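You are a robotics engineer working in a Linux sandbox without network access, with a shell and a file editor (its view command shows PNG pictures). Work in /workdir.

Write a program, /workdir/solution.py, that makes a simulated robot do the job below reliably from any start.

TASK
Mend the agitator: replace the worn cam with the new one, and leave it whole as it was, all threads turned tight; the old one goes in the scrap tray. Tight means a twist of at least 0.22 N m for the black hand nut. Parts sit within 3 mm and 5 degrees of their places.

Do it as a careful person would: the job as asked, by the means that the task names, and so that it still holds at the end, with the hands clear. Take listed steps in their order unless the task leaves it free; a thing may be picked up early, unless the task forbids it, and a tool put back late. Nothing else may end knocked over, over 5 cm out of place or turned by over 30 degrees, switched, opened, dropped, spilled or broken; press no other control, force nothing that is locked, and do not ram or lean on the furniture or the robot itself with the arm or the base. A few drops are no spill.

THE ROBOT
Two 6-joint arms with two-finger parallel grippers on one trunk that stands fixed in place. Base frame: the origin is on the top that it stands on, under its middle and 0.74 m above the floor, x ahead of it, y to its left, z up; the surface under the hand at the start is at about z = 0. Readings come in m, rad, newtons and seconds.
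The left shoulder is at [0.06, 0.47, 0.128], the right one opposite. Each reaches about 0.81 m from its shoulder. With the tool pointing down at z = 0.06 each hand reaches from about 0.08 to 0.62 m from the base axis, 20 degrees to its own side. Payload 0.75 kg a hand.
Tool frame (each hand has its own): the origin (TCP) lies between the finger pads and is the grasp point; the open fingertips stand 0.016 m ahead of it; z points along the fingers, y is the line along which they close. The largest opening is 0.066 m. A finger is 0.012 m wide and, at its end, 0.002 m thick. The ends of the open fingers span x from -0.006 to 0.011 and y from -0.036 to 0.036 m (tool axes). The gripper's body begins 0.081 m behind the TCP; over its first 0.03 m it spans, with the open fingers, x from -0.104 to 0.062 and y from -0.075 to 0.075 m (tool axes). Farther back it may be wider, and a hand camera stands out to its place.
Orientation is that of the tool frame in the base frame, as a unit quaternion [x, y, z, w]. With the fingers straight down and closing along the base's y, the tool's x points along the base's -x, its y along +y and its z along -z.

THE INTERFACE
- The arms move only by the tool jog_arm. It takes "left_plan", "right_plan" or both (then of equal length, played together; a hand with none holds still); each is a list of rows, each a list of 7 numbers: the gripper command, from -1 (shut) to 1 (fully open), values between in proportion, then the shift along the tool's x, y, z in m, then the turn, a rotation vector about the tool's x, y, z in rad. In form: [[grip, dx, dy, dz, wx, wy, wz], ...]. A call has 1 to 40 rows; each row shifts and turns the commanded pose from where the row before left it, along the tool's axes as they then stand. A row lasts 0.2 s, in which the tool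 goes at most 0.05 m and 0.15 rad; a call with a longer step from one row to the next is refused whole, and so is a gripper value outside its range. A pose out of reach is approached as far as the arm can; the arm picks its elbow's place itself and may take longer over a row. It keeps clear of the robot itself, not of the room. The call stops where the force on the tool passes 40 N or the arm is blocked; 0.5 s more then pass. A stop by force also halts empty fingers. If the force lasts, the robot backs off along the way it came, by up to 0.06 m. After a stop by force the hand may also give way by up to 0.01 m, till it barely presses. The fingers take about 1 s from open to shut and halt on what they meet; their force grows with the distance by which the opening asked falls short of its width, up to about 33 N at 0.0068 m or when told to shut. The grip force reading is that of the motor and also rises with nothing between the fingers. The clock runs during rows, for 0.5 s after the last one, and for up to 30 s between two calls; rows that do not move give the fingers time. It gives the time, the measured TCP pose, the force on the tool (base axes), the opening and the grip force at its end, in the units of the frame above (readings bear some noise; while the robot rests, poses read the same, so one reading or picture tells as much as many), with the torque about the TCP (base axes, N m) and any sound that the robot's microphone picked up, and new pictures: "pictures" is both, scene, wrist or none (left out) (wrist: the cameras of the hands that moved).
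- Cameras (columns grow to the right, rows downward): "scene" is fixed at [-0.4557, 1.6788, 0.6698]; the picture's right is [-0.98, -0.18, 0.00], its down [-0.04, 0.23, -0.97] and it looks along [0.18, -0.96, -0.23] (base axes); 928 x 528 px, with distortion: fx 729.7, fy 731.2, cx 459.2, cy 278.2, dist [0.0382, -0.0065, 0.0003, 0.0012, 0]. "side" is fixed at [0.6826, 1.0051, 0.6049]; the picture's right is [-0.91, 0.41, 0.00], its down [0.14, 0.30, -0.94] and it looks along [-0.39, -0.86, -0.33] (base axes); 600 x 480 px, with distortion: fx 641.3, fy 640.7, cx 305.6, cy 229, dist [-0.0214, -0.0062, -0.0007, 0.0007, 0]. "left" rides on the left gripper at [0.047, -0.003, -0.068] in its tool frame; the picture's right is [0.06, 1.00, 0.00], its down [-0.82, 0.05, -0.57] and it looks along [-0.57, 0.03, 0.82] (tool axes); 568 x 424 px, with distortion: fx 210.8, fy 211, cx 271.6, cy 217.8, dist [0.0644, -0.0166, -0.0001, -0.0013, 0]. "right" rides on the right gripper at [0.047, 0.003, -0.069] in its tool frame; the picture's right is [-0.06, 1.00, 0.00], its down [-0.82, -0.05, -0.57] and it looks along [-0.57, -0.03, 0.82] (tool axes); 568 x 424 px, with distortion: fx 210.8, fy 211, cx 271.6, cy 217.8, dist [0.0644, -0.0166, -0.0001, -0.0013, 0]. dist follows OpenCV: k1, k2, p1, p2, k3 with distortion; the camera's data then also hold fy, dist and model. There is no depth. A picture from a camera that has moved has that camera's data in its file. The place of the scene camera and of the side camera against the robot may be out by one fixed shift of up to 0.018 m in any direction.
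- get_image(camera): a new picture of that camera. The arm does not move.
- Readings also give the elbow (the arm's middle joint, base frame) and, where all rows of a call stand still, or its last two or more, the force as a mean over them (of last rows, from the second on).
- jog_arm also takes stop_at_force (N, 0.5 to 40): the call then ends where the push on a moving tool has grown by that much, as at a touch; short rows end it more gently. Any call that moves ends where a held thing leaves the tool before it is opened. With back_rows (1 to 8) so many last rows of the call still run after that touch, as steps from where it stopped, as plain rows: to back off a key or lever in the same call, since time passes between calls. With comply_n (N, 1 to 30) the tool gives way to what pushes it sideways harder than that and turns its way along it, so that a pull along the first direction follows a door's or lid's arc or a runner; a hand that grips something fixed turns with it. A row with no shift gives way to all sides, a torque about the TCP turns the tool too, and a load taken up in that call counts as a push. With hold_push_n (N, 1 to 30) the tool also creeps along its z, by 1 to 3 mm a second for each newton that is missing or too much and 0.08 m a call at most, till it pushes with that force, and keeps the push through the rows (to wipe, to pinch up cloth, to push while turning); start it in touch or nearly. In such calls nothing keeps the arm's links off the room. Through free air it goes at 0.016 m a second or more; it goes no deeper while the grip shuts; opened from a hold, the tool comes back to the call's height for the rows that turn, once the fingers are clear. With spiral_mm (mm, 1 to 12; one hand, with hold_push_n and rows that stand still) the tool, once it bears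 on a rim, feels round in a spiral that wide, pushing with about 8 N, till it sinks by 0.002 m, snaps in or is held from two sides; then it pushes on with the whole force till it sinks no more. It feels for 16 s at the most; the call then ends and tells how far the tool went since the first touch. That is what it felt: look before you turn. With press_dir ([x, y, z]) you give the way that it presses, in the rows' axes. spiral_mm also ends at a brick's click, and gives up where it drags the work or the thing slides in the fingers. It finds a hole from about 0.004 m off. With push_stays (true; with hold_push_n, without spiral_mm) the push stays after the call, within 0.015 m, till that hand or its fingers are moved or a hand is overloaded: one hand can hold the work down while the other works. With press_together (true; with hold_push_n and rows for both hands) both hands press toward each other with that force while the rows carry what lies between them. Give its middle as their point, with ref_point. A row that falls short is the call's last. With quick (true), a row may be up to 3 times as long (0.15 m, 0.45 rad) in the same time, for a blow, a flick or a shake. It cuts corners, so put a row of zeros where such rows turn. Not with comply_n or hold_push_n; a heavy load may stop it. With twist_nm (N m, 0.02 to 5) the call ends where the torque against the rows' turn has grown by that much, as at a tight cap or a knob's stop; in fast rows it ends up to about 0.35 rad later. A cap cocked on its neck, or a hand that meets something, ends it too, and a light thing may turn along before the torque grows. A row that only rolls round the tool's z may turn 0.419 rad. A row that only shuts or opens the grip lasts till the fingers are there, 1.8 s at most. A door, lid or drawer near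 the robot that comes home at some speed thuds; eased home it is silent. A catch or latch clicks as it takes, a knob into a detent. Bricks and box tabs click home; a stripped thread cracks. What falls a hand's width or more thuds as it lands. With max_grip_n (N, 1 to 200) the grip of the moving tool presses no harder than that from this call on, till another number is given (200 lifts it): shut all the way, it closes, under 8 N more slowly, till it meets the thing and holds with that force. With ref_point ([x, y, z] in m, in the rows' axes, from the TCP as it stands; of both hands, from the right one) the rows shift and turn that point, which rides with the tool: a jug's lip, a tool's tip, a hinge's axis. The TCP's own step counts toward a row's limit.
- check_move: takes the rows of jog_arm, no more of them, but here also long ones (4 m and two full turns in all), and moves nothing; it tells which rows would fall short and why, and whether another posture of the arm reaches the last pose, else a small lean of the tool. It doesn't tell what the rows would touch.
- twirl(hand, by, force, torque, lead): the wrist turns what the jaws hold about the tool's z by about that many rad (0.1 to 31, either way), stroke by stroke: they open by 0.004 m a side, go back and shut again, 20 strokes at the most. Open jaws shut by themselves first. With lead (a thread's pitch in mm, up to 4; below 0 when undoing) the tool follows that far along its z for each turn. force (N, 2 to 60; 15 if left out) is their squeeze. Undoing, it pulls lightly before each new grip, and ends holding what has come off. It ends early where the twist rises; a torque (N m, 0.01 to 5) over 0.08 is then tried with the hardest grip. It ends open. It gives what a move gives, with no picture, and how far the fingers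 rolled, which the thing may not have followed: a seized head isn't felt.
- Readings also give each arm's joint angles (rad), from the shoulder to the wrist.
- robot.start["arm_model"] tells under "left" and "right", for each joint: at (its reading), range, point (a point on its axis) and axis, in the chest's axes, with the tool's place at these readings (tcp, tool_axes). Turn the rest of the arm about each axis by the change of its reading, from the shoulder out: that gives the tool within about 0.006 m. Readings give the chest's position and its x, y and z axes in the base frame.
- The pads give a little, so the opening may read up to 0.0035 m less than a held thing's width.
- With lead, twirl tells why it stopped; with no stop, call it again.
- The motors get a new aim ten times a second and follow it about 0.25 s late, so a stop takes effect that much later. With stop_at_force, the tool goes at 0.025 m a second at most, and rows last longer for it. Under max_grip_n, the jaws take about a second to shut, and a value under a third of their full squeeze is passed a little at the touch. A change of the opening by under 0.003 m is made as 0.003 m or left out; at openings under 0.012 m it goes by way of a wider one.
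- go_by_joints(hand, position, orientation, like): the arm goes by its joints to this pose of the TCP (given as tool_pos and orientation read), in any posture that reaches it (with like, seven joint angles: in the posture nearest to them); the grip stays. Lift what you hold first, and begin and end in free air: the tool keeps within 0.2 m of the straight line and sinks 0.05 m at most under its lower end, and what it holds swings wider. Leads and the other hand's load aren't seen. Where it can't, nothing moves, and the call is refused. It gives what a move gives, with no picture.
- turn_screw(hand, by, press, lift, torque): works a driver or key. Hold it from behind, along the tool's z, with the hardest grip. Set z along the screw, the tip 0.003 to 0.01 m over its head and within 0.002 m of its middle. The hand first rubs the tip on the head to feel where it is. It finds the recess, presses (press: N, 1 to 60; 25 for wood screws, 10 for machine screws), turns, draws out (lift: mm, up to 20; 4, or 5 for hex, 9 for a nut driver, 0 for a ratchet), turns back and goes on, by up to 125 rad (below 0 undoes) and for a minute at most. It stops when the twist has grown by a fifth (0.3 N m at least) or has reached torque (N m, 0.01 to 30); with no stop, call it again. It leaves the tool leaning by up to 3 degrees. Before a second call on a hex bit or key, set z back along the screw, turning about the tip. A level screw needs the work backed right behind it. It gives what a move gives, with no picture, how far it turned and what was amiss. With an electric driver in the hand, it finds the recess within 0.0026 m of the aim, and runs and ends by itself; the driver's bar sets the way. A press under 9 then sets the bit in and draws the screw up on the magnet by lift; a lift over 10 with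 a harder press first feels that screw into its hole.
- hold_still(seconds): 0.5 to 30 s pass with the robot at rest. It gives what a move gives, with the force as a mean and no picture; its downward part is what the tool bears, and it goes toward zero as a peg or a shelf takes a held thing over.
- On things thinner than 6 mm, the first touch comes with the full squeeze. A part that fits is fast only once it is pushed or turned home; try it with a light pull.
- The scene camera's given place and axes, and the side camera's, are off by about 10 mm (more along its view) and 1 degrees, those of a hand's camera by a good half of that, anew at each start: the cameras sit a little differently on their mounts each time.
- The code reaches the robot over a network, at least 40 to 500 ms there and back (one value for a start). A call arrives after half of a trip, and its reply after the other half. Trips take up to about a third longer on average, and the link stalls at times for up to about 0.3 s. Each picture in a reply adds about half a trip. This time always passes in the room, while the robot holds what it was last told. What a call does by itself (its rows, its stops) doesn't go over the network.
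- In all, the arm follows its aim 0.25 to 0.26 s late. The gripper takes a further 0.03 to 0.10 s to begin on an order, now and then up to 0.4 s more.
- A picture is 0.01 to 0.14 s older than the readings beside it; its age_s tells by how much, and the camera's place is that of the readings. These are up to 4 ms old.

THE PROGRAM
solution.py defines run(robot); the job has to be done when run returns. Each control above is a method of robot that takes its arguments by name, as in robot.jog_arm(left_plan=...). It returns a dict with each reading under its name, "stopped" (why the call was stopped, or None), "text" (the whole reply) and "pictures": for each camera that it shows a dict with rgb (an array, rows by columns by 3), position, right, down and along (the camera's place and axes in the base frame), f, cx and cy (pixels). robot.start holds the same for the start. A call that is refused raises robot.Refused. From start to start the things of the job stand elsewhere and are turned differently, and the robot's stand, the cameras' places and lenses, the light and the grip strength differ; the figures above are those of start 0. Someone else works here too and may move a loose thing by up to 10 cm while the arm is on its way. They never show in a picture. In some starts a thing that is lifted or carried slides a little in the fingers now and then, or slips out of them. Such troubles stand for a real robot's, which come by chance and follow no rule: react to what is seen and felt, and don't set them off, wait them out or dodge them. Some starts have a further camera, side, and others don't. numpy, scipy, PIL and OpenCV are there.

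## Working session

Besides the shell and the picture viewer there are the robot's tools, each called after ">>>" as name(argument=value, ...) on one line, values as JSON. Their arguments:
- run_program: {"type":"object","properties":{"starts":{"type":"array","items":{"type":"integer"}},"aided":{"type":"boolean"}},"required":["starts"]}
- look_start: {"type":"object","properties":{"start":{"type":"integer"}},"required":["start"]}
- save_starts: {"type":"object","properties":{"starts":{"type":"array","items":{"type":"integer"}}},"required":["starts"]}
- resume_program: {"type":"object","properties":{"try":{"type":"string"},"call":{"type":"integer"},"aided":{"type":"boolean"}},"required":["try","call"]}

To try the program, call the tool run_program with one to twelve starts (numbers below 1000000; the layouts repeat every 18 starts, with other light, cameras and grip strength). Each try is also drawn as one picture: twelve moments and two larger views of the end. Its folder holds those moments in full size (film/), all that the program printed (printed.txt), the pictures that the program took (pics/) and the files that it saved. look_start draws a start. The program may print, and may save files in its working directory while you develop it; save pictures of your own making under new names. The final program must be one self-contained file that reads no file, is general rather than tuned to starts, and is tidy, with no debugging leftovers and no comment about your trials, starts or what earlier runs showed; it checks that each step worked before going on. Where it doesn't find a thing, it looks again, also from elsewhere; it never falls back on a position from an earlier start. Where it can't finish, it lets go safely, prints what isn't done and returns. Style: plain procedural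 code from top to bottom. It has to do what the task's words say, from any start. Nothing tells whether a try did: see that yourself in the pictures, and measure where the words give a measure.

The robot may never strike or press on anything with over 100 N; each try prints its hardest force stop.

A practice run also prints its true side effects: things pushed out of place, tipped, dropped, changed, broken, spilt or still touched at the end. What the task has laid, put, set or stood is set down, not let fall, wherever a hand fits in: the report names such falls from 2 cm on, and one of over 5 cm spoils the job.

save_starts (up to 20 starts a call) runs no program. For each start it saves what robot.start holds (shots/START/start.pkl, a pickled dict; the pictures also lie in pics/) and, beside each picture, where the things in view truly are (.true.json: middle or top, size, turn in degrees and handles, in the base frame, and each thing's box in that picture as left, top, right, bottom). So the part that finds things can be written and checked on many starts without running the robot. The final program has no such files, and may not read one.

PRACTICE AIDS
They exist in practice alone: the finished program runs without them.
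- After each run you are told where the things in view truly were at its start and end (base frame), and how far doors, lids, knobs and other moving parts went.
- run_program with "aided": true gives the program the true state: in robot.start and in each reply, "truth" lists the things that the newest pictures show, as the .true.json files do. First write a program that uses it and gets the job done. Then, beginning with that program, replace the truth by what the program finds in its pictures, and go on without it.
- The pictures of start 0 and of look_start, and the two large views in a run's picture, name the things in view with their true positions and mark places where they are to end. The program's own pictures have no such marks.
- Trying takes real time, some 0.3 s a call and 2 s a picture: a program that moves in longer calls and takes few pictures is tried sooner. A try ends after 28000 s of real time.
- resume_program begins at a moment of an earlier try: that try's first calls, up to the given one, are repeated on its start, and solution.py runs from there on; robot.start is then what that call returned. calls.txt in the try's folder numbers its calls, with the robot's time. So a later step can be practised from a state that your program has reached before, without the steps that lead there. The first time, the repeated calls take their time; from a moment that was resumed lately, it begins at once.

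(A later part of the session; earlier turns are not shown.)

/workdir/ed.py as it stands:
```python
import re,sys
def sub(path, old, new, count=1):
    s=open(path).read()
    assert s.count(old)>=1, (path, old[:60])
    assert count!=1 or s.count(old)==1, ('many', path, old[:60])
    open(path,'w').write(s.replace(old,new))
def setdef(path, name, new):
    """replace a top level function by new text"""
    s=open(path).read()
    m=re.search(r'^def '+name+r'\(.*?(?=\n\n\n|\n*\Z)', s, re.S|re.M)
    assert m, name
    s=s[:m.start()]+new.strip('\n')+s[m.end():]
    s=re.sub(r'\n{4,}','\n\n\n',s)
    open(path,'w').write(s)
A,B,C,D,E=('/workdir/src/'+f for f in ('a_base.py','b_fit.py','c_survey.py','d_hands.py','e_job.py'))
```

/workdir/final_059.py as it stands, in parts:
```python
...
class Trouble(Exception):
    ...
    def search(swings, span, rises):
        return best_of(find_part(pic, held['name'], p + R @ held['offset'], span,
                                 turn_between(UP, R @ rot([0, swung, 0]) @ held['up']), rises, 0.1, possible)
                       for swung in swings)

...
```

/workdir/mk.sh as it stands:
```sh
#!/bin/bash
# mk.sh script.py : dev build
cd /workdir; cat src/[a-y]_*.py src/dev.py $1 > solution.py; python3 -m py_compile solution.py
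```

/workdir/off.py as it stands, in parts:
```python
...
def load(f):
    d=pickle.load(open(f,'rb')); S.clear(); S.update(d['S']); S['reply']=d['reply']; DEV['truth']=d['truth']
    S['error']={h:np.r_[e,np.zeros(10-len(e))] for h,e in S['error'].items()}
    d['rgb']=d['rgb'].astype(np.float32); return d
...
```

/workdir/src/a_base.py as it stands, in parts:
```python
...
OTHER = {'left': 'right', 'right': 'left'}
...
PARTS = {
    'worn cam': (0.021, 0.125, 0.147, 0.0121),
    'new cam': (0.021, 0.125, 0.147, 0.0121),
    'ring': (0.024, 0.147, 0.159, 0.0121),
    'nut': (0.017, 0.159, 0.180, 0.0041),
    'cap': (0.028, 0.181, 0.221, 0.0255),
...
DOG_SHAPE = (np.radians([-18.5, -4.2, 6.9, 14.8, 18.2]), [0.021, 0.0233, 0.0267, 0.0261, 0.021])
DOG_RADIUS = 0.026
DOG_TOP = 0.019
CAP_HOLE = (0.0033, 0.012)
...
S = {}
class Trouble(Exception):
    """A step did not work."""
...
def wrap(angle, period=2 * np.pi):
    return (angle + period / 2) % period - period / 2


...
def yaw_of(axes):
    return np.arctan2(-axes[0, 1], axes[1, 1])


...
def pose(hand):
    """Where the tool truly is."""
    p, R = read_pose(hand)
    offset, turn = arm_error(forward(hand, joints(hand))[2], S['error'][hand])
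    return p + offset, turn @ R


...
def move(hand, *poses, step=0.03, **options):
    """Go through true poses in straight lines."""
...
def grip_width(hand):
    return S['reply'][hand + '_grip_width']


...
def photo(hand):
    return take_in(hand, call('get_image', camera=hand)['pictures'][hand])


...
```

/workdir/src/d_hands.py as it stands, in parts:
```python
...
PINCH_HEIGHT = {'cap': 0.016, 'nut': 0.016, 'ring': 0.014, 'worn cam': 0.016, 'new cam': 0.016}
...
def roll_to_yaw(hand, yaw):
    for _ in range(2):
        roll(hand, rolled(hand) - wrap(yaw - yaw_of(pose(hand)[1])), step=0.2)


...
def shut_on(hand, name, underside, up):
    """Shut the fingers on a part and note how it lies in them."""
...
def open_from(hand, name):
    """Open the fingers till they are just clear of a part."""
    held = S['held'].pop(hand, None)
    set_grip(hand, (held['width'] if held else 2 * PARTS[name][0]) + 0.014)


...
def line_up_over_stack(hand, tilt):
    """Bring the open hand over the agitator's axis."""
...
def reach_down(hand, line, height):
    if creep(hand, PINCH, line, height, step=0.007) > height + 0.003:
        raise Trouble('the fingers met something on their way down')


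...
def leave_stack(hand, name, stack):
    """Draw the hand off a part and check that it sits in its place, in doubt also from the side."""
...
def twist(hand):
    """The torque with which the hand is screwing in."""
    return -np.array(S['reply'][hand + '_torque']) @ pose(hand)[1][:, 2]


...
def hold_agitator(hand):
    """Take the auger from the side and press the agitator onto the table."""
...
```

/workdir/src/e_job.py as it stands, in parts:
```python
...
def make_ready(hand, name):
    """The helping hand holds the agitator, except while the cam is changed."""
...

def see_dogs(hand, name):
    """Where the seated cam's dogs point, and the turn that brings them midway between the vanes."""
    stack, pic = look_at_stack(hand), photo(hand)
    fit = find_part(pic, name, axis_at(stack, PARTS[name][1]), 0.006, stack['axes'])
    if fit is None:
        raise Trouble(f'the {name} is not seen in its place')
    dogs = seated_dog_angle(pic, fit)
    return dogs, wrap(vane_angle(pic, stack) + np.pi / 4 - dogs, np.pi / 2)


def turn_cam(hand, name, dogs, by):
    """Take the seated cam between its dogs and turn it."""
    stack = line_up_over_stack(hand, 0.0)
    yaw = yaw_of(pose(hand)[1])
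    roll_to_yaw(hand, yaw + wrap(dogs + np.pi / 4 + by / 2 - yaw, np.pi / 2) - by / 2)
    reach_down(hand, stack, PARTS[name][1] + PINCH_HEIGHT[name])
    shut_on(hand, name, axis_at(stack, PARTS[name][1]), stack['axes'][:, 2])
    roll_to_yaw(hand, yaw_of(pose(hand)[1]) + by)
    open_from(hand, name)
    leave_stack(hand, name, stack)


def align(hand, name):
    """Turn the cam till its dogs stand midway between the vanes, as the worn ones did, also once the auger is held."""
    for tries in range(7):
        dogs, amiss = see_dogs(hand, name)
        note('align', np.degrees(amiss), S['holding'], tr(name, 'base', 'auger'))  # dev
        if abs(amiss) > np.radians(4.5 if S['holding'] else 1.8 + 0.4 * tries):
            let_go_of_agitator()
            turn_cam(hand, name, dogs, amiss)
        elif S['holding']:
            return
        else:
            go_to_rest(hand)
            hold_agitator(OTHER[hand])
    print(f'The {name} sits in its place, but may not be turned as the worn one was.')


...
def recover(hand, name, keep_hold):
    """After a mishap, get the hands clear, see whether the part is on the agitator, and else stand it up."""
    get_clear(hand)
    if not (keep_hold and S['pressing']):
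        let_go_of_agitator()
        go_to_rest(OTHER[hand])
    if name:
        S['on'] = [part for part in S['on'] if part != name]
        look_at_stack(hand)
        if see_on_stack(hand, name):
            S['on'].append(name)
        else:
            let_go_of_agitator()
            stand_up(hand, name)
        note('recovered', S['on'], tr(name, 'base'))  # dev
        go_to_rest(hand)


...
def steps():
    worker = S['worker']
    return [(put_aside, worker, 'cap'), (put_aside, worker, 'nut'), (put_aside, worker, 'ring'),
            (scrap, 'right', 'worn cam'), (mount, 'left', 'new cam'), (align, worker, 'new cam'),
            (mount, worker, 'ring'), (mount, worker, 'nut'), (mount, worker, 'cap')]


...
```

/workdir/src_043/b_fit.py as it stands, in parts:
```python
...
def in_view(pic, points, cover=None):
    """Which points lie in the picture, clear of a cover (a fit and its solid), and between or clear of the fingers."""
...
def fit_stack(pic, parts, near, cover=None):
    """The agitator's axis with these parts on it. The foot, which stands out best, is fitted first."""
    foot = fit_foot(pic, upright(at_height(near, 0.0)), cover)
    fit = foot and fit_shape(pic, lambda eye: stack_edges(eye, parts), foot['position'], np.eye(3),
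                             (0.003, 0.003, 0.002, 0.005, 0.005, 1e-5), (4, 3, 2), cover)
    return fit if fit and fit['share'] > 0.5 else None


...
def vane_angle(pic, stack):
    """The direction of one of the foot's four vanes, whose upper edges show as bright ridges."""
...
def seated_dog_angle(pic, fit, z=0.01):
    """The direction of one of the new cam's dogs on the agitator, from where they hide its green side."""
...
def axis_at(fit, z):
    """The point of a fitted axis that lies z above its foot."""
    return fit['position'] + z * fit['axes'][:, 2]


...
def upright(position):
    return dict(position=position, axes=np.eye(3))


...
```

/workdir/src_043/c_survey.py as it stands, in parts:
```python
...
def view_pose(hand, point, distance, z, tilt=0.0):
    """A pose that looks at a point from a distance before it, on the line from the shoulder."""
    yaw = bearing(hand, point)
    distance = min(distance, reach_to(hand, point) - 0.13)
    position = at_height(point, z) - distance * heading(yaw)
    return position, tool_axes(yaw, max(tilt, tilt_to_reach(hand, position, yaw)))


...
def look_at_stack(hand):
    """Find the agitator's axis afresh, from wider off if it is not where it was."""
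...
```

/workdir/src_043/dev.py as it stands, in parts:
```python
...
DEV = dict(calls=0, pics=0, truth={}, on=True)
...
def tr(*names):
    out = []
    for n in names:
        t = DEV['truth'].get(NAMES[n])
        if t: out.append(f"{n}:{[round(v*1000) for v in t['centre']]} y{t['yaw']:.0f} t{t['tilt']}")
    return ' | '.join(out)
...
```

```bash
cd /workdir && cp final_059.py solution.py; python3 - <<'EOF'
import re
s=open('src/b_fit.py').read()+open('src/c_survey.py').read()
print(re.findall(r'^def (\w+)',s,re.M))
for n in ['seated_dog_angle','dog_angle','vane_angle','view_pose','hidden','in_view','stack_solids','fit_stack','find_stack','fit_foot','circle','rest_pose','calibrate']:
    m=re.search(r'^def %s\(.*?(?=^def |\Z)'%n,s,re.M|re.S)
    if m: print(m.group(0))
EOF
cat off.py; sed -n 1,40p t25.py
```

```text
['channel', 'hidden', 'circle', 'flanks', 'outline', 'face_edges', 'solid_outline', 'part_edges', 'gather_edges', 'in_view', 'fit_shape', 'plan_view', 'edge_field', 'circle_centres', 'colour_fits', 'fit_part', 'merit', 'best_of', 'find_part', 'lying_guesses', 'dog_angle', 'hole_contrast', 'upside_down', 'stands_out', 'find_fallen', 'stack_solids', 'disc_edges', 'stack_edges', 'fit_foot', 'fit_stack', 'find_stack', 'vane_angle', 'seated_dog_angle', 'axis_at', 'middle_of', 'upright', 'whole_agitator', 'blobs', 'on_bench', 'find_agitator', 'calibrate_arm', 'rest_pose', 'view_pose', 'go_to_rest', 'calibrate_colour', 'look_for_agitator', 'calibrate', 'look_at_stack', 'table_map', 'room_in', 'free_spots', 'tray_in', 'look_for_tray', 'crowding', 'see_part', 'look_for_part']
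def seated_dog_angle(pic, fit, z=0.01):
    """The direction of one of the new cam's dogs on the agitator, from where they hide its green side."""
    eye = pic['eye'] - fit['position']
    X, _, out = circle(PARTS['new cam'][0], z, 360)
    X = X[out @ unit(at_height(eye, 0.0)) > 0.6]
    red, green, _ = sample(pic['rgb'], project(pic, X + fit['position'])).T
    sight = (X + np.linspace(0.0005, DOG_TOP - z, 4)[:, None, None] * (eye - X) / (eye[2] - z)) @ [1, 1j, 0]
    angles = np.radians(np.arange(0, 90, 0.5))
    behind = [(np.abs(sight) < np.interp(wrap(np.angle(sight) - angle, np.pi / 2), *DOG_SHAPE)).any(0)
              for angle in angles]
    return angles[np.argmax(np.corrcoef((red + 10) / (green + 10), behind)[0, 1:])]



def dog_angle(pic, fit, radius=0.0232):
    """The direction of one of the new cam's four white dogs."""
    X, _, out = circle(radius, DOG_TOP)
    blue = sample(pic['rgb'][..., 2], project(pic, X + fit['position']))
    return np.angle((blue * (out[:, 0] + 1j * out[:, 1]) ** 4).sum()) / 4



def vane_angle(pic, stack):
    """The direction of one of the foot's four vanes, whose upper edges show as bright ridges."""
    score, foot = 0, stack['position']
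    for r, z in np.linspace((0.044, 0.043), (0.08, 0.029), 10):
        X, across, _ = circle(r, z, 360)
        left, ridge, right = (np.log(sample(pic['rgb'], project(pic, foot + X + s * across)).mean(1) + 10)
                              for s in (-0.004, 0.0, 0.004))
        free = ~hidden(pic['eye'] - foot, X, [(0.031, 0.05, 0.15, 0)]) & in_view(pic, foot + X)
        score = score + free * np.clip(ridge - (left + right) / 4 - np.maximum(left, right) / 2, -0.1, 0.2)
    score = sum(np.roll(score.reshape(4, 90).sum(0), k) for k in range(-2, 3))
    note('   vane', score.max())  # dev
    return np.radians(np.argmax(score) + 0.5)



def view_pose(hand, point, distance, z, tilt=0.0):
    """A pose that looks at a point from a distance before it, on the line from the shoulder."""
    yaw = bearing(hand, point)
    distance = min(distance, reach_to(hand, point) - 0.13)
    position = at_height(point, z) - distance * heading(yaw)
    return position, tool_axes(yaw, max(tilt, tilt_to_reach(hand, position, yaw)))



def hidden(eye, points, solids, margin=0.0):
    """Which points are hidden from the eye by upright cylinders on the axis."""
    d = eye - points
    a = (d[:, :2] ** 2).sum(1) + 1e-12
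    b = (points[:, :2] * d[:, :2]).sum(1)
    c = (points[:, :2] ** 2).sum(1)
    rise = np.where(np.abs(d[:, 2]) < 1e-9, 1e-9, d[:, 2])
    out = np.zeros(len(points), bool)
    for r, foot, top, _ in solids:
        square = b * b - a * (c - (r + margin) ** 2)
        root = np.sqrt(np.maximum(square, 0))
        t0, t1 = (foot - margin - points[:, 2]) / rise, (top + margin - points[:, 2]) / rise
        enter = np.maximum(np.maximum((-b - root) / a, np.minimum(t0, t1)), 0)
        leave = np.minimum(np.minimum((-b + root) / a, np.maximum(t0, t1)), 1)
        out |= (square > 0) & (leave > enter)
    return out



def in_view(pic, points, cover=None):
    """Which points lie in the picture, clear of a cover (a fit and its solid), and between or clear of the fingers."""
    pixels, (p, R) = project(pic, points), pic['tool']
    free = (np.abs((points - p) @ R[:, 1]) < pic['width'] / 2 + 0.002) | ~lookup(finger_mask(pic), pixels)
    free &= inside(pic, pixels) & ((points - pic['eye']) @ pic['axes'][:, 2] > 0.01)
    if cover is not None:
        position, axes = cover['position'], cover['axes']
        free &= ~hidden((pic['eye'] - position) @ axes, (points - position) @ axes, [cover['solid']], 0.002)
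    return free



def stack_solids(parts):
    return [AUGER, POST, POST_TOP, THREAD, PIN] + [PARTS[name] for name in parts]



def fit_stack(pic, parts, near, cover=None):
    """The agitator's axis with these parts on it. The foot, which stands out best, is fitted first."""
    foot = fit_foot(pic, upright(at_height(near, 0.0)), cover)
    fit = foot and fit_shape(pic, lambda eye: stack_edges(eye, parts), foot['position'], np.eye(3),
                             (0.003, 0.003, 0.002, 0.005, 0.005, 1e-5), (4, 3, 2), cover)
    return fit if fit and fit['share'] > 0.5 else None



def find_stack(pic, parts, near, span):
    centres = circle_centres(pic, at_height(near, DISC[2]), DISC[:1], span, most=8)
    fit = best_of(fit_stack(pic, parts, centre) for centre in [near, *centres])
    return fit if fit and fit['count'] > 60 else None



def fit_foot(pic, stack, cover=None):
    """The agitator's axis moved to where its foot is now."""
    fit = fit_shape(pic, lambda eye: [('white', disc_edges(eye, [AUGER]))], stack['position'], stack['axes'],
                    (0.01, 0.01, 1e-5 if cover else 0.001, 1e-5, 1e-5, 1e-5), (8, 4, 2), cover)
    return fit if fit['share'] > 0.5 and fit['count'] >= 15 else None



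def circle(r, z, n=72):
    """Points, tangents and outward directions of a level circle."""
    t = (np.arange(n) + 0.5) * 2 * np.pi / n
    out = np.stack([np.cos(t), np.sin(t), 0 * t], 1)
    return r * out + z * UP, np.cross(UP, out), out



def rest_pose(hand):
    position = np.array([0.2, 0.35 * SIDE[hand], 0.28])
    return position, tool_axes(bearing(hand, position))



def calibrate(hand):
    """Calibrate one arm and its camera on a few views of the whole agitator."""
    S['error'][hand] = np.zeros(10)
    pics, views = [take_in(hand, S['robot'].start['pictures'][hand])], []
    place = look_for_agitator(hand, pics)
    for distance, z, tilt in ((0.18, 0.27, 0), (0.2, 0.15, 30), (0.11, 0.23, 10), (0.05, 0.275, 0)):
        move(hand, view_pose(hand, place, distance, z, np.radians(tilt)))
        pics.append(photo(hand))
        calibrate_mount(hand, pics[-6:])
        fit = find_agitator(aim_picture(pics[-1]), place)
        if fit is None:
            raise Trouble('the agitator was lost from view')
        views.append((pics[-1], fit))
        place, worst = calibrate_arm(hand, views)
        if worst > 1.3:
            raise Trouble('the views of the agitator disagree')
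    calibrate_colour(hand, views)
    S['stack'][hand] = upright(place)



import glob,sys,os
src=''.join(open(f).read() for f in sorted(glob.glob('/workdir/src/[a-y]_*.py')))+open('/workdir/src/dev.py').read()
exec(compile(src,'src','exec'))
DEV['offline']=True
from montage import montage
def load(f):
    d=pickle.load(open(f,'rb')); S.clear(); S.update(d['S']); S['reply']=d['reply']; DEV['truth']=d['truth']
    S['error']={h:np.r_[e,np.zeros(10-len(e))] for h,e in S['error'].items()}
    d['rgb']=d['rgb'].astype(np.float32); return d
def draw(pic,sets,scale=3,box=None,half=90):
    im=cv2.resize(np.clip(pic['rgb'],0,255).astype(np.uint8)[...,::-1],None,fx=scale,fy=scale,interpolation=cv2.INTER_CUBIC).copy()
    cols=[(0,0,255),(0,255,0),(255,255,0),(0,255,255),(255,0,255)]
    for k,px in enumerate(sets):
        for u,v in px: cv2.circle(im,(int((u+.5)*scale*4),int((v+.5)*scale*4)),5,cols[k%5],-1,cv2.LINE_AA,2)
    if box is not None:
        im=cv2.copyMakeBorder(im,*(4*[half*scale]),cv2.BORDER_CONSTANT)
        u,v=(np.clip(box,0,[567,423])*scale).astype(int); im=im[v:v+2*half*scale,u:u+2*half*scale]
    return im
exec(open('off.py').read())
note=lambda *a: None
data=pickle.load(open('yaws.pkl','rb'))
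e=np.array([(np.degrees(wrap(vane_angle(pic,fit)-np.radians(by+45),np.pi/2)),np.degrees(wrap(seated_dog_angle(pic,fit)-np.radians(cy),np.pi/2)),np.linalg.norm((pic['eye']-fit['position'])[:2])*1e3,pic['eye'][2]*1e3) for f,pic,fit,by,cy,w in data])
for a,b in ((0,42),(42,50),(50,60),(60,70),(70,80),(80,100),(100,140),(140,250)):
    k=(e[:,2]>=a)&(e[:,2]<b)
    if k.any():
        r=e[k,1]-e[k,0]; print(a,b,k.sum(),'vane',e[k,0].mean().round(1),e[k,0].std().round(1),'dog',e[k,1].mean().round(1),e[k,1].std().round(1),'diff',r.mean().round(1),r.std().round(1),np.abs(r).max().round(1),'z',e[k,3].mean().round())
```

```bash
cd /workdir && cp -r src src_059 && python3 t25.py; cat > t41.py <<'EOF'
exec(open('off.py').read())
note=lambda *a: None
dev_fit=lambda *a: None
from multiprocessing import Pool
def one(f):
    pic=load(f)
    if S.get('on') not in (['new cam','ring','nut'],['new cam','ring']) or S['held']: return
    foot=S['stack'][pic['hand']]['position']
    if not in_view(pic, foot+np.array([[0,0,.136],[0,0,.0]])).all(): return
    fit=fit_stack(pic,S['on'],foot)
    if not fit: return
    by,cy=DEV['truth']['agitator base']['yaw'],DEV['truth']['new cam']['yaw']
    cam=upright(axis_at(fit,.125))
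    return (np.degrees(wrap(vane_angle(pic,fit)-np.radians(by+45),np.pi/2)),*[np.degrees(wrap(seated_dog_angle(pic,cam,z)-np.radians(cy),np.pi/2)) for z in (.01,.006)],np.linalg.norm((pic['eye']-fit['position'])[:2])*1e3,pic['eye'][2]*1e3)
fs=sorted(glob.glob('runs/042_*/p0[5-9]*.pkl')+glob.glob('runs/058_*/p0[6-9]*.pkl')+glob.glob('runs/058_*/p1*.pkl'))
e=np.array([r for r in Pool(4).map(one,fs) if r])
for a,b in ((0,50),(50,60),(60,70),(70,80),(80,100),(100,140),(140,180),(180,250)):
    k=(e[:,3]>=a)&(e[:,3]<b)
    if k.any():
        print(a,b,k.sum(),'vane',e[k,0].mean().round(1),e[k,0].std().round(1),*[('| diff %.1f %.1f %.1f'%(r.mean(),r.std(),np.abs(r).max())) for r in (e[k,1]-e[k,0],e[k,2]-e[k,0])],'z',e[k,4].mean().round())
EOF
python3 t41.py
```

```text
0 50 25 vane -0.1 0.7 | diff 1.9 25.2 44.0 | diff -2.9 22.8 44.0 z 289.0
50 60 16 vane -0.7 0.4 | diff -2.4 17.9 36.0 | diff -1.4 12.6 39.0 z 303.0
60 70 42 vane -0.1 0.7 | diff 0.7 8.3 33.0 | diff 2.3 6.0 16.5 z 318.0
70 80 6 vane -0.3 0.4 | diff 2.7 6.2 14.5 | diff 2.2 4.5 10.0 z 320.0
80 100 2 vane -1.0 0.5 | diff -3.5 2.0 5.5 | diff -2.0 0.5 2.5 z 306.0
180 250 17 vane -0.0 0.7 | diff 0.4 2.3 5.5 | diff 1.1 2.6 5.5 z 324.0Traceback (most recent call last):
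  File "/workdir/t25.py", line 3, in <module>
    data=pickle.load(open('yaws.pkl','rb'))
                     ~~~~^^^^^^^^^^^^^^^^^
FileNotFoundError: [Errno 2] No such file or directory: 'yaws.pkl'
```

```bash
cd /workdir && python3 - <<'EOF'
exec(open('/workdir/ed.py').read())
setdef(E,'see_dogs','''def see_dogs(hand, name):
    """Look under the ring: where the cam's dogs point, and the turn that brings them midway between the vanes."""
    foot = look_at_stack(hand)['position']
    move(hand, view_pose(hand, foot, 0.07, 0.225))
    pic = photo(hand)
    stack = fit_stack(pic, S['on'], foot)
    if stack is None:
        raise Trouble(f'the {name} is not seen in its place')
    dogs = seated_dog_angle(pic, upright(axis_at(stack, PARTS[name][1])))
    return dogs, wrap(vane_angle(pic, stack) + np.pi / 4 - dogs, np.pi / 2)
''')
setdef(E,'turn_cam','''def turn_cam(hand, name, dogs, by):
    """Take the seated cam by two of its dogs, which stand out beyond the ring, and turn it."""
    stack = line_up_over_stack(hand, 0.0)
    yaw = yaw_of(pose(hand)[1])
    roll_to_yaw(hand, yaw + wrap(dogs + DOG_CREST + by / 2 - yaw, np.pi / 2) - by / 2)
    reach_down(hand, stack, PARTS[name][1] + PINCH_HEIGHT[name])
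    shut_on(hand, name, axis_at(stack, PARTS[name][1]), stack['axes'][:, 2])
    roll_to_yaw(hand, yaw_of(pose(hand)[1]) + by)
    note('turned', np.degrees(by), twist(hand), grip_width(hand), tr(name, 'ring', 'nut', 'base'))  # dev
    open_from(hand, name)
    leave_stack(hand, 'nut', stack)
''')
setdef(E,'align','''def align(hand, name):
    """Turn the cam till its dogs stand midway between the vanes, as the worn ones did.

    It spins freely on its post and can creep round while the nut is run down, so this comes after the nut.
    """
    make_ready(hand, 'nut')
    for tries in range(5):
        dogs, amiss = see_dogs(hand, name)
        note('align', np.degrees(amiss), tr(name, 'base', 'nut'))  # dev
        if abs(amiss) < np.radians(1.8 + 0.4 * tries):
            return
        turn_cam(hand, name, dogs, amiss)
    print(f'The {name} sits in its place, but may not be turned as the worn one was.')
''')
sub(E,"    make_ready(hand, 'nut')\n","    if not S['holding']:\n        hold_agitator(OTHER[hand])\n")
sub(E,"""(mount, 'left', 'new cam'), (align, worker, 'new cam'),
            (mount, worker, 'ring'), (mount, worker, 'nut'), (mount, worker, 'cap')]""","""(mount, 'left', 'new cam'), (mount, worker, 'ring'),
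            (mount, worker, 'nut'), (align, worker, 'new cam'), (mount, worker, 'cap')]""")
sub(E,"    if name:\n        S['on']","    if name and name not in S['on'][:-1]:\n        S['on']")
sub(A,"DOG_RADIUS = 0.026\n","DOG_CREST = np.radians(11)\nDOG_RADIUS = 0.026\n")
EOF
cat > r10.py <<'EOF'
_see = see_dogs
def see_dogs(hand, name):
    out = _see(hand, name)
    foot = S['stack'][hand]['position']
    for d, z, t in ((0.045, 0.225, 0), (0.1, 0.22, 0), (0.08, 0.17, 0.25)):
        move(hand, view_pose(hand, foot, d, z, t)); photo(hand)
    move(hand, view_pose(hand, foot, .08, .23))
    return out
EOF
./mk.sh r10.py; grep -n "def mount" -A6 src/e_job.py
```

```text
39:def mount(hand, name):
40-    make_ready(hand, name)
41-    look_at_stack(hand)
42-    fetch(hand, name)
43-    put_on(hand, name)
44-
45-
```

>>> run_program(starts=[182,183,184,185,186,187,188,189,190,191,193,197], aided=true)

```text
start 182: the program ran to its end; ended at 989 s after 783 calls; force stops 0; side effects: none; picture: runs/063_start182/film.png
truly, at the start (base frame, m): agitator base middle [0.228, -0.017, 0.096], turned -127.0 degrees; agitator auger middle [0.228, -0.017, 0.09], turned -127.0 degrees; new cam middle [0.295, 0.285, 0.016], turned -90.0 degrees; thrust ring middle [0.228, -0.017, 0.153], turned -127.0 degrees; black hand nut middle [0.228, -0.017, 0.169], turned -127.0 degrees; blue softener cap middle [0.228, -0.017, 0.201], turned -127.0 degrees; worn cam middle [0.228, -0.017, 0.136], turned -127.0 degrees; scrap tray top [0.307, -0.251, 0.005], turned -83.0 degrees; spares tray middle [0.315, 0.24, 0.007], turned -90.0 degrees; scrap tray middle [0.307, -0.251, 0.015], turned -83.0 degrees; agitator leaflet middle [0.528, -0.023, 0.133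], turned -93.0 degrees
truly, at the end (base frame, m): agitator base middle [0.234, -0.024, 0.096], turned -128.0 degrees; agitator auger middle [0.235, -0.024, 0.09], turned -128.0 degrees; new cam middle [0.235, -0.024, 0.136], turned -123.0 degrees; thrust ring middle [0.235, -0.024, 0.153], turned -146.0 degrees; black hand nut middle [0.234, -0.024, 0.169], turned -173.0 degrees; blue softener cap middle [0.234, -0.024, 0.201], turned -126.0 degrees; worn cam middle [0.306, -0.249, 0.016], turned -152.0 degrees; scrap tray top [0.307, -0.251, 0.005], turned -83.0 degrees; scrap tray middle [0.307, -0.251, 0.015], turned -83.0 degrees; spares tray middle [0.315, 0.24, 0.007], turned -90.0 degrees
The nut is tight, at a twist of 0.55 N m.
The new cam sits in its place, but may not be turned as the worn one was.
The agitator is mended, and the worn cam lies in the scrap tray.

start 183: the program ran to its end; ended at 1311 s after 1116 calls; force stops 0; side effects: none; picture: runs/063_start183/film.png
truly, at the start (base frame, m): agitator base middle [0.257, -0.001, 0.096], turned -78.0 degrees; agitator auger middle [0.257, -0.001, 0.09], turned -78.0 degrees; new cam middle [0.295, 0.285, 0.016], turned -90.0 degrees; thrust ring middle [0.257, -0.001, 0.153], turned -78.0 degrees; black hand nut middle [0.257, -0.001, 0.169], turned -78.0 degrees; blue softener cap middle [0.257, -0.001, 0.201], turned -78.0 degrees; worn cam middle [0.257, -0.001, 0.136], turned -78.0 degrees; scrap tray top [0.311, -0.236, 0.005], turned -82.0 degrees; scrap tray middle [0.311, -0.236, 0.015], turned -82.0 degrees; spares tray middle [0.315, 0.24, 0.007], turned -90.0 degrees; agitator leaflet middle [0.543, -0.047, 0.133], turned -91.0 degrees
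truly, at the end (base frame, m): agitator base middle [0.264, -0.012, 0.096], turned -76.0 degrees; agitator auger middle [0.264, -0.012, 0.09], turned -74.0 degrees; new cam middle [0.264, -0.012, 0.136], turned -74.0 degrees; thrust ring middle [0.264, -0.012, 0.153], turned -51.0 degrees; black hand nut middle [0.264, -0.012, 0.169], turned -90.0 degrees; blue softener cap middle [0.264, -0.012, 0.201], turned -78.0 degrees; worn cam middle [0.312, -0.236, 0.016], turned -101.0 degrees; scrap tray top [0.311, -0.236, 0.005], turned -82.0 degrees; spares tray middle [0.315, 0.24, 0.007], turned -90.0 degrees; scrap tray middle [0.311, -0.236, 0.015], turned -82.0 degrees
The nut is tight, at a twist of 0.50 N m.
Trying again because the new cam slipped out of the fingers.
Trying again because the new cam slipped out of the fingers.
Trying again because the new cam slipped out of the fingers.
Trying again because the new cam slipped out of the fingers.
The agitator is mended, and the worn cam lies in the scrap tray.

start 184: the program ran to its end; ended at 1166 s after 913 calls; force stops 0; side effects: none; picture: runs/063_start184/film.png
truly, at the start (base frame, m): agitator base middle [0.185, -0.09, 0.096], turned -91.0 degrees; agitator auger middle [0.185, -0.09, 0.09], turned -91.0 degrees; new cam middle [0.245, 0.235, 0.016], turned -90.0 degrees; thrust ring middle [0.185, -0.09, 0.153], turned -91.0 degrees; black hand nut middle [0.185, -0.09, 0.169], turned -91.0 degrees; blue softener cap middle [0.185, -0.09, 0.201], turned -91.0 degrees; worn cam middle [0.185, -0.09, 0.136], turned -91.0 degrees; scrap tray top [0.243, -0.326, 0.005], turned -91.0 degrees; scrap tray middle [0.243, -0.326, 0.015], turned -91.0 degrees; agitator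 leaflet middle [0.477, -0.068, 0.133], turned -87.0 degrees; spares tray middle [0.265, 0.19, 0.007], turned -90.0 degrees
truly, at the end (base frame, m): agitator base middle [0.19, -0.103, 0.096], turned -89.0 degrees; agitator auger middle [0.19, -0.103, 0.09], turned -87.0 degrees; new cam middle [0.19, -0.103, 0.136], turned -89.0 degrees; thrust ring middle [0.189, -0.103, 0.153], turned -68.0 degrees; black hand nut middle [0.19, -0.103, 0.169], turned -118.0 degrees; blue softener cap middle [0.19, -0.103, 0.201], turned -92.0 degrees; worn cam middle [0.243, -0.327, 0.016], turned -124.0 degrees; scrap tray top [0.243, -0.326, 0.005], turned -91.0 degrees; scrap tray middle [0.243, -0.326, 0.015], turned -91.0 degrees; spares tray middle [0.265, 0.19, 0.007], turned -90.0 degrees; agitator leaflet middle [0.477, -0.068, 0.133], turned -87.0 degrees
The nut is tight, at a twist of 0.48 N m.
Trying again because the new cam slipped out of the fingers.
Trying again because the new cam slipped out of the fingers.
Trying again because the new cam slipped out of the fingers.
The agitator is mended, and the worn cam lies in the scrap tray.

start 185: the program ran to its end; ended at 1491 s after 1345 calls; force stops 0; side effects: none; picture: runs/063_start185/film.png
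truly, at the start (base frame, m): agitator base middle [0.18, -0.115, 0.096], turned -80.0 degrees; agitator auger middle [0.18, -0.115, 0.09], turned -80.0 degrees; new cam middle [0.245, 0.235, 0.016], turned -90.0 degrees; thrust ring middle [0.18, -0.115, 0.153], turned -80.0 degrees; black hand nut middle [0.18, -0.115, 0.169], turned -80.0 degrees; blue softener cap middle [0.18, -0.115, 0.201], turned -80.0 degrees; worn cam middle [0.18, -0.115, 0.136], turned -80.0 degrees; scrap tray top [0.263, -0.328, 0.005], turned -93.0 degrees; scrap tray middle [0.263, -0.328, 0.015], turned -93.0 degrees; spares tray middle [0.265, 0.19, 0.007], turned -90.0 degrees
truly, at the end (base frame, m): agitator base middle [0.189, -0.132, 0.096], turned -80.0 degrees; agitator auger middle [0.189, -0.132, 0.09], turned -77.0 degrees; new cam middle [0.189, -0.132, 0.136], turned -130.0 degrees; thrust ring middle [0.19, -0.132, 0.153], turned -76.0 degrees; black hand nut middle [0.189, -0.132, 0.169], turned -135.0 degrees; blue softener cap middle [0.043, -0.199, 0.02], turned -54.0 degrees; worn cam middle [0.263, -0.327, 0.016], turned -114.0 degrees; scrap tray top [0.263, -0.328, 0.005], turned -93.0 degrees; scrap tray middle [0.263, -0.328, 0.015], turned -93.0 degrees; spares tray middle [0.265, 0.19, 0.007], turned -90.0 degrees
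The nut is tight, at a twist of 0.50 N m.
Trying again because the new cam slipped out of the fingers.
Trying again because the new cam slipped out of the fingers.
Trying again because the new cam slipped out of the fingers.
Trying again because the new cam slipped out of the fingers.
Trying again because the new cam slipped out of the fingers.
Trying again because the new cam slipped out of the fingers.
Trying again because the new cam slipped out of the fingers.
Stopped because the new cam slipped out of the fingers. Not done: align the new cam, mount the cap, the last look at the agitator.

start 186: the program ran to its end; ended at 1032 s after 768 calls; force stops 0; side effects: none; picture: runs/063_start186/film.png
truly, at the start (base frame, m): agitator base middle [0.252, 0.007, 0.096], turned -109.0 degrees; agitator auger middle [0.252, 0.007, 0.09], turned -109.0 degrees; new cam middle [0.245, 0.285, 0.016], turned -90.0 degrees; thrust ring middle [0.252, 0.007, 0.153], turned -109.0 degrees; black hand nut middle [0.252, 0.007, 0.169], turned -109.0 degrees; blue softener cap middle [0.252, 0.007, 0.201], turned -109.0 degrees; worn cam middle [0.252, 0.007, 0.136], turned -109.0 degrees; scrap tray top [0.241, -0.277, 0.005], turned -75.0 degrees; spares tray middle [0.265, 0.24, 0.007], turned -90.0 degrees; agitator leaflet middle [0.494, -0.036, 0.133], turned -90.0 degrees; scrap tray middle [0.241, -0.277, 0.015], turned -75.0 degrees
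truly, at the end (base frame, m): agitator base middle [0.256, 0.012, 0.096], turned -107.0 degrees; agitator auger middle [0.256, 0.013, 0.09], turned -107.0 degrees; new cam middle [0.256, 0.013, 0.136], turned -117.0 degrees; thrust ring middle [0.256, 0.012, 0.153], turned -91.0 degrees; black hand nut middle [0.256, 0.012, 0.169], turned -129.0 degrees; blue softener cap middle [0.256, 0.012, 0.201], turned -106.0 degrees; worn cam middle [0.241, -0.279, 0.016], turned -122.0 degrees; scrap tray top [0.241, -0.277, 0.005], turned -75.0 degrees; scrap tray middle [0.241, -0.277, 0.015], turned -75.0 degrees; spares tray middle [0.265, 0.24, 0.007], turned -90.0 degrees
The nut is tight, at a twist of 0.51 N m.
The new cam sits in its place, but may not be turned as the worn one was.
The agitator is mended, and the worn cam lies in the scrap tray.

start 187: the program ran to its end; ended at 1919 s after 1717 calls; force stops 0; side effects: none; picture: runs/063_start187/film.png
truly, at the start (base frame, m): agitator base middle [0.173, 0.008, 0.096], turned -80.0 degrees; agitator auger middle [0.173, 0.008, 0.09], turned -80.0 degrees; new cam middle [0.195, 0.285, 0.016], turned -90.0 degrees; thrust ring middle [0.173, 0.008, 0.153], turned -80.0 degrees; black hand nut middle [0.173, 0.008, 0.169], turned -80.0 degrees; blue softener cap middle [0.173, 0.008, 0.201], turned -80.0 degrees; worn cam middle [0.173, 0.008, 0.136], turned -80.0 degrees; scrap tray top [0.199, -0.243, 0.005], turned -108.0 degrees; agitator leaflet middle [0.439, -0.041, 0.133], turned -88.0 degrees; spares tray middle [0.215, 0.24, 0.007], turned -90.0 degrees; scrap tray middle [0.199, -0.243, 0.015], turned -108.0 degrees
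truly, at the end (base frame, m): agitator base middle [0.183, 0.039, 0.096], turned -77.0 degrees; agitator auger middle [0.183, 0.04, 0.09], turned -76.0 degrees; new cam middle [0.183, 0.039, 0.136], turned -127.0 degrees; thrust ring middle [0.183, 0.038, 0.153], turned -77.0 degrees; black hand nut middle [0.183, 0.039, 0.169], turned -135.0 degrees; blue softener cap middle [0.068, 0.164, 0.02], turned -90.0 degrees; worn cam middle [0.2, -0.239, 0.016], turned -95.0 degrees; scrap tray top [0.199, -0.243, 0.005], turned -108.0 degrees; scrap tray middle [0.199, -0.243, 0.015], turned -108.0 degrees; spares tray middle [0.215, 0.24, 0.007], turned -90.0 degrees; agitator leaflet middle [0.439, -0.041, 0.133], turned -88.0 degrees
The nut is tight, at a twist of 0.65 N m.
Trying again because the new cam slipped out of the fingers.
Trying again because the new cam slipped out of the fingers.
Trying again because the fingers met something on their way down.
Trying again because the fingers met something on their way down.
Trying again because the new cam slipped out of the fingers.
Trying again because the new cam slipped out of the fingers.
Trying again because the fingers met something on their way down.
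Stopped because the new cam slipped out of the fingers. Not done: align the new cam, mount the cap, the last look at the agitator.

start 188: the program ran to its end; ended at 1280 s after 1043 calls; force stops 0; side effects: agitator cup is still touched; picture: runs/063_start188/film.png
truly, at the start (base frame, m): agitator base middle [0.196, -0.047, 0.096], turned -101.0 degrees; agitator auger middle [0.196, -0.047, 0.09], turned -101.0 degrees; new cam middle [0.245, 0.235, 0.016], turned -90.0 degrees; thrust ring middle [0.196, -0.047, 0.153], turned -101.0 degrees; black hand nut middle [0.196, -0.047, 0.169], turned -101.0 degrees; blue softener cap middle [0.196, -0.047, 0.201], turned -101.0 degrees; worn cam middle [0.196, -0.047, 0.136], turned -101.0 degrees; scrap tray top [0.26, -0.335, 0.005], turned -83.0 degrees; scrap tray middle [0.26, -0.335, 0.015], turned -83.0 degrees; agitator leaflet middle [0.489, -0.09, 0.133], turned -92.0 degrees; spares tray middle [0.265, 0.19, 0.007], turned -90.0 degrees
truly, at the end (base frame, m): agitator base middle [0.2, -0.056, 0.096], turned -103.0 degrees; agitator auger middle [0.2, -0.057, 0.09], turned -103.0 degrees; new cam middle [0.2, -0.057, 0.136], turned -128.0 degrees; thrust ring middle [0.2, -0.055, 0.153], turned -105.0 degrees; black hand nut middle [0.2, -0.056, 0.169], turned -135.0 degrees; blue softener cap middle [0.132, -0.292, 0.02], turned -111.0 degrees; worn cam middle [0.258, -0.334, 0.016], turned -132.0 degrees; scrap tray top [0.26, -0.335, 0.005], turned -83.0 degrees; scrap tray middle [0.26, -0.335, 0.015], turned -83.0 degrees; spares tray middle [0.265, 0.19, 0.007], turned -90.0 degrees; agitator leaflet middle [0.489, -0.09, 0.133], turned -92.0 degrees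; bearing tray middle [0.36, -0.39, -0.315], turned -90.0 degrees
Trying again because the ring slipped out of the fingers.
The nut is tight, at a twist of 0.52 N m.
Trying again because the new cam slipped out of the fingers.
The new cam sits in its place, but may not be turned as the worn one was.
Trying again because the cap does not lie well in the fingers.
Trying again because something is in the way of the cap.
Trying again because something is in the way of the cap.
Trying again because something is in the way of the cap.
Trying again because something is in the way of the cap.
Trying again because something is in the way of the cap.
Trying again because something is in the way of the cap.
The right hand did not get clear: something is in the way of the cap.
Stopped because something is in the way of the cap. Not done: mount the cap, the last look at the agitator.

start 189: the program ran to its end; ended at 876 s after 765 calls; force stops 0; side effects: none; picture: runs/063_start189/film.png
truly, at the start (base frame, m): agitator base middle [0.2, -0.002, 0.096], turned -108.0 degrees; agitator auger middle [0.2, -0.002, 0.09], turned -108.0 degrees; new cam middle [0.295, 0.285, 0.016], turned -90.0 degrees; thrust ring middle [0.2, -0.002, 0.153], turned -108.0 degrees; black hand nut middle [0.2, -0.002, 0.169], turned -108.0 degrees; blue softener cap middle [0.2, -0.002, 0.201], turned -108.0 degrees; worn cam middle [0.2, -0.002, 0.136], turned -108.0 degrees; scrap tray top [0.278, -0.26, 0.005], turned -75.0 degrees; spares tray middle [0.315, 0.24, 0.007], turned -90.0 degrees; agitator leaflet middle [0.537, -0.052, 0.133], turned -88.0 degrees; scrap tray middle [0.278, -0.26, 0.015], turned -75.0 degrees
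truly, at the end (base frame, m): agitator base middle [0.206, -0.01, 0.096], turned -108.0 degrees; agitator auger middle [0.206, -0.01, 0.09], turned -104.0 degrees; new cam middle [0.206, -0.01, 0.136], turned -119.0 degrees; thrust ring middle [0.206, -0.01, 0.153], turned -108.0 degrees; black hand nut middle [0.206, -0.01, 0.169], turned -128.0 degrees; blue softener cap middle [0.206, -0.01, 0.201], turned -109.0 degrees; worn cam middle [0.278, -0.258, 0.016], turned -133.0 degrees; scrap tray top [0.278, -0.26, 0.005], turned -75.0 degrees; scrap tray middle [0.278, -0.26, 0.015], turned -75.0 degrees; spares tray middle [0.315, 0.24, 0.007], turned -90.0 degrees
The nut is tight, at a twist of 0.51 N m.
The new cam sits in its place, but may not be turned as the worn one was.
The agitator is mended, and the worn cam lies in the scrap tray.

start 190: the program ran to its end; ended at 1070 s after 785 calls; force stops 0; side effects: none; picture: runs/063_start190/film.png
truly, at the start (base frame, m): agitator base middle [0.182, -0.044, 0.096], turned -118.0 degrees; agitator auger middle [0.182, -0.044, 0.09], turned -118.0 degrees; new cam middle [0.295, 0.285, 0.016], turned -90.0 degrees; thrust ring middle [0.182, -0.044, 0.153], turned -118.0 degrees; black hand nut middle [0.182, -0.044, 0.169], turned -118.0 degrees; blue softener cap middle [0.182, -0.044, 0.201], turned -118.0 degrees; worn cam middle [0.182, -0.044, 0.136], turned -118.0 degrees; scrap tray top [0.307, -0.264, 0.005], turned -102.0 degrees; scrap tray middle [0.307, -0.264, 0.015], turned -102.0 degrees; agitator leaflet middle [0.54, -0.032, 0.133], turned -89.0 degrees; spares tray middle [0.315, 0.24, 0.007], turned -90.0 degrees
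truly, at the end (base frame, m): agitator base middle [0.191, -0.046, 0.096], turned -118.0 degrees; agitator auger middle [0.192, -0.046, 0.09], turned -119.0 degrees; new cam middle [0.191, -0.046, 0.136], turned -125.0 degrees; thrust ring middle [0.191, -0.046, 0.153], turned -117.0 degrees; black hand nut middle [0.191, -0.046, 0.169], turned -136.0 degrees; blue softener cap middle [0.191, -0.046, 0.201], turned -112.0 degrees; worn cam middle [0.309, -0.268, 0.016], turned -154.0 degrees; scrap tray top [0.307, -0.264, 0.005], turned -102.0 degrees; scrap tray middle [0.307, -0.264, 0.015], turned -102.0 degrees; spares tray middle [0.315, 0.24, 0.007], turned -90.0 degrees
The nut is tight, at a twist of 0.49 N m.
The new cam sits in its place, but may not be turned as the worn one was.
The agitator is mended, and the worn cam lies in the scrap tray.

start 191: the program ran to its end; ended at 959 s after 802 calls; force stops 0; side effects: none; picture: runs/063_start191/film.png
truly, at the start (base frame, m): agitator base middle [0.204, -0.049, 0.096], turned -84.0 degrees; agitator auger middle [0.204, -0.049, 0.09], turned -84.0 degrees; new cam middle [0.195, 0.285, 0.016], turned -90.0 degrees; thrust ring middle [0.204, -0.049, 0.153], turned -84.0 degrees; black hand nut middle [0.204, -0.049, 0.169], turned -84.0 degrees; blue softener cap middle [0.204, -0.049, 0.201], turned -84.0 degrees; worn cam middle [0.204, -0.049, 0.136], turned -84.0 degrees; scrap tray top [0.215, -0.27, 0.005], turned -76.0 degrees; agitator leaflet middle [0.415, -0.05, 0.133], turned -90.0 degrees; scrap tray middle [0.215, -0.27, 0.015], turned -76.0 degrees; spares tray middle [0.215, 0.24, 0.007], turned -90.0 degrees
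truly, at the end (base frame, m): agitator base middle [0.211, -0.062, 0.096], turned -83.0 degrees; agitator auger middle [0.211, -0.063, 0.09], turned -83.0 degrees; new cam middle [0.211, -0.062, 0.136], turned -84.0 degrees; thrust ring middle [0.211, -0.062, 0.153], turned -41.0 degrees; black hand nut middle [0.211, -0.062, 0.169], turned -157.0 degrees; blue softener cap middle [0.211, -0.062, 0.201], turned -84.0 degrees; worn cam middle [0.214, -0.272, 0.016], turned -101.0 degrees; scrap tray top [0.215, -0.27, 0.005], turned -76.0 degrees; scrap tray middle [0.215, -0.27, 0.015], turned -76.0 degrees; spares tray middle [0.215, 0.24, 0.007], turned -90.0 degrees; agitator leaflet middle [0.415, -0.05, 0.133], turned -90.0 degrees
The nut is tight, at a twist of 0.45 N m.
Trying again because the new cam slipped out of the fingers.
Trying again because the new cam slipped out of the fingers.
Trying again because the new cam slipped out of the fingers.
The agitator is mended, and the worn cam lies in the scrap tray.

start 193: the program ran to its end; ended at 2009 s after 1637 calls; force stops 0; side effects: none; picture: runs/063_start193/film.png
truly, at the start (base frame, m): agitator base middle [0.26, 0.025, 0.096], turned -89.0 degrees; agitator auger middle [0.26, 0.025, 0.09], turned -89.0 degrees; new cam middle [0.245, 0.335, 0.016], turned -90.0 degrees; thrust ring middle [0.26, 0.025, 0.153], turned -89.0 degrees; black hand nut middle [0.26, 0.025, 0.169], turned -89.0 degrees; blue softener cap middle [0.26, 0.025, 0.201], turned -89.0 degrees; worn cam middle [0.26, 0.025, 0.136], turned -89.0 degrees; scrap tray top [0.245, -0.17, 0.005], turned -110.0 degrees; spares tray middle [0.265, 0.29, 0.007], turned -90.0 degrees; agitator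 leaflet middle [0.485, 0.007, 0.133], turned -88.0 degrees; scrap tray middle [0.245, -0.17, 0.015], turned -110.0 degrees
truly, at the end (base frame, m): agitator base middle [0.257, 0.051, 0.096], turned -85.0 degrees; agitator auger middle [0.257, 0.051, 0.09], turned -83.0 degrees; new cam middle [0.257, 0.051, 0.136], turned -109.0 degrees; thrust ring middle [0.256, 0.05, 0.153], turned -90.0 degrees; black hand nut middle [0.257, 0.051, 0.169], turned -157.0 degrees; blue softener cap middle [0.257, 0.051, 0.201], turned -88.0 degrees; worn cam middle [0.245, -0.191, 0.016], turned -99.0 degrees; scrap tray top [0.245, -0.17, 0.005], turned -110.0 degrees; spares tray middle [0.265, 0.29, 0.007], turned -90.0 degrees; scrap tray middle [0.245, -0.17, 0.015], turned -110.0 degrees
Trying again because the nut slipped out of the fingers.
The nut is tight, at a twist of 0.61 N m.
Trying again because the new cam slipped out of the fingers.
Trying again because the new cam slipped out of the fingers.
Trying again because the new cam slipped out of the fingers.
Trying again because the new cam slipped out of the fingers.
The new cam sits in its place, but may not be turned as the worn one was.
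The agitator is mended, and the worn cam lies in the scrap tray.

start 197: the program ran to its end; ended at 1208 s after 981 calls; force stops 0; side effects: none; picture: runs/063_start197/film.png
truly, at the start (base frame, m): agitator base middle [0.251, 0.017, 0.096], turned -82.0 degrees; agitator auger middle [0.251, 0.017, 0.09], turned -82.0 degrees; new cam middle [0.295, 0.285, 0.016], turned -90.0 degrees; thrust ring middle [0.251, 0.017, 0.153], turned -82.0 degrees; black hand nut middle [0.251, 0.017, 0.169], turned -82.0 degrees; blue softener cap middle [0.251, 0.017, 0.201], turned -82.0 degrees; worn cam middle [0.251, 0.017, 0.136], turned -82.0 degrees; scrap tray top [0.277, -0.258, 0.005], turned -99.0 degrees; spares tray middle [0.315, 0.24, 0.007], turned -90.0 degrees; scrap tray middle [0.277, -0.258, 0.015], turned -99.0 degrees; agitator leaflet middle [0.542, -0.018, 0.133], turned -89.0 degrees
truly, at the end (base frame, m): agitator base middle [0.256, 0.046, 0.096], turned -81.0 degrees; agitator auger middle [0.257, 0.046, 0.09], turned -83.0 degrees; new cam middle [0.257, 0.046, 0.136], turned -78.0 degrees; thrust ring middle [0.257, 0.046, 0.153], turned -39.0 degrees; black hand nut middle [0.256, 0.046, 0.169], turned -113.0 degrees; blue softener cap middle [0.256, 0.046, 0.201], turned -80.0 degrees; worn cam middle [0.277, -0.258, 0.016], turned -105.0 degrees; scrap tray top [0.277, -0.259, 0.005], turned -99.0 degrees; scrap tray middle [0.277, -0.259, 0.015], turned -99.0 degrees; spares tray middle [0.315, 0.24, 0.007], turned -90.0 degrees
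The nut is tight, at a twist of 0.78 N m.
Trying again because the new cam slipped out of the fingers.
Trying again because the new cam slipped out of the fingers.
Trying again because the new cam slipped out of the fingers.
Trying again because the new cam slipped out of the fingers.
Trying again because the new cam slipped out of the fingers.
Trying again because the new cam slipped out of the fingers.
The agitator is mended, and the worn cam lies in the scrap tray.
```

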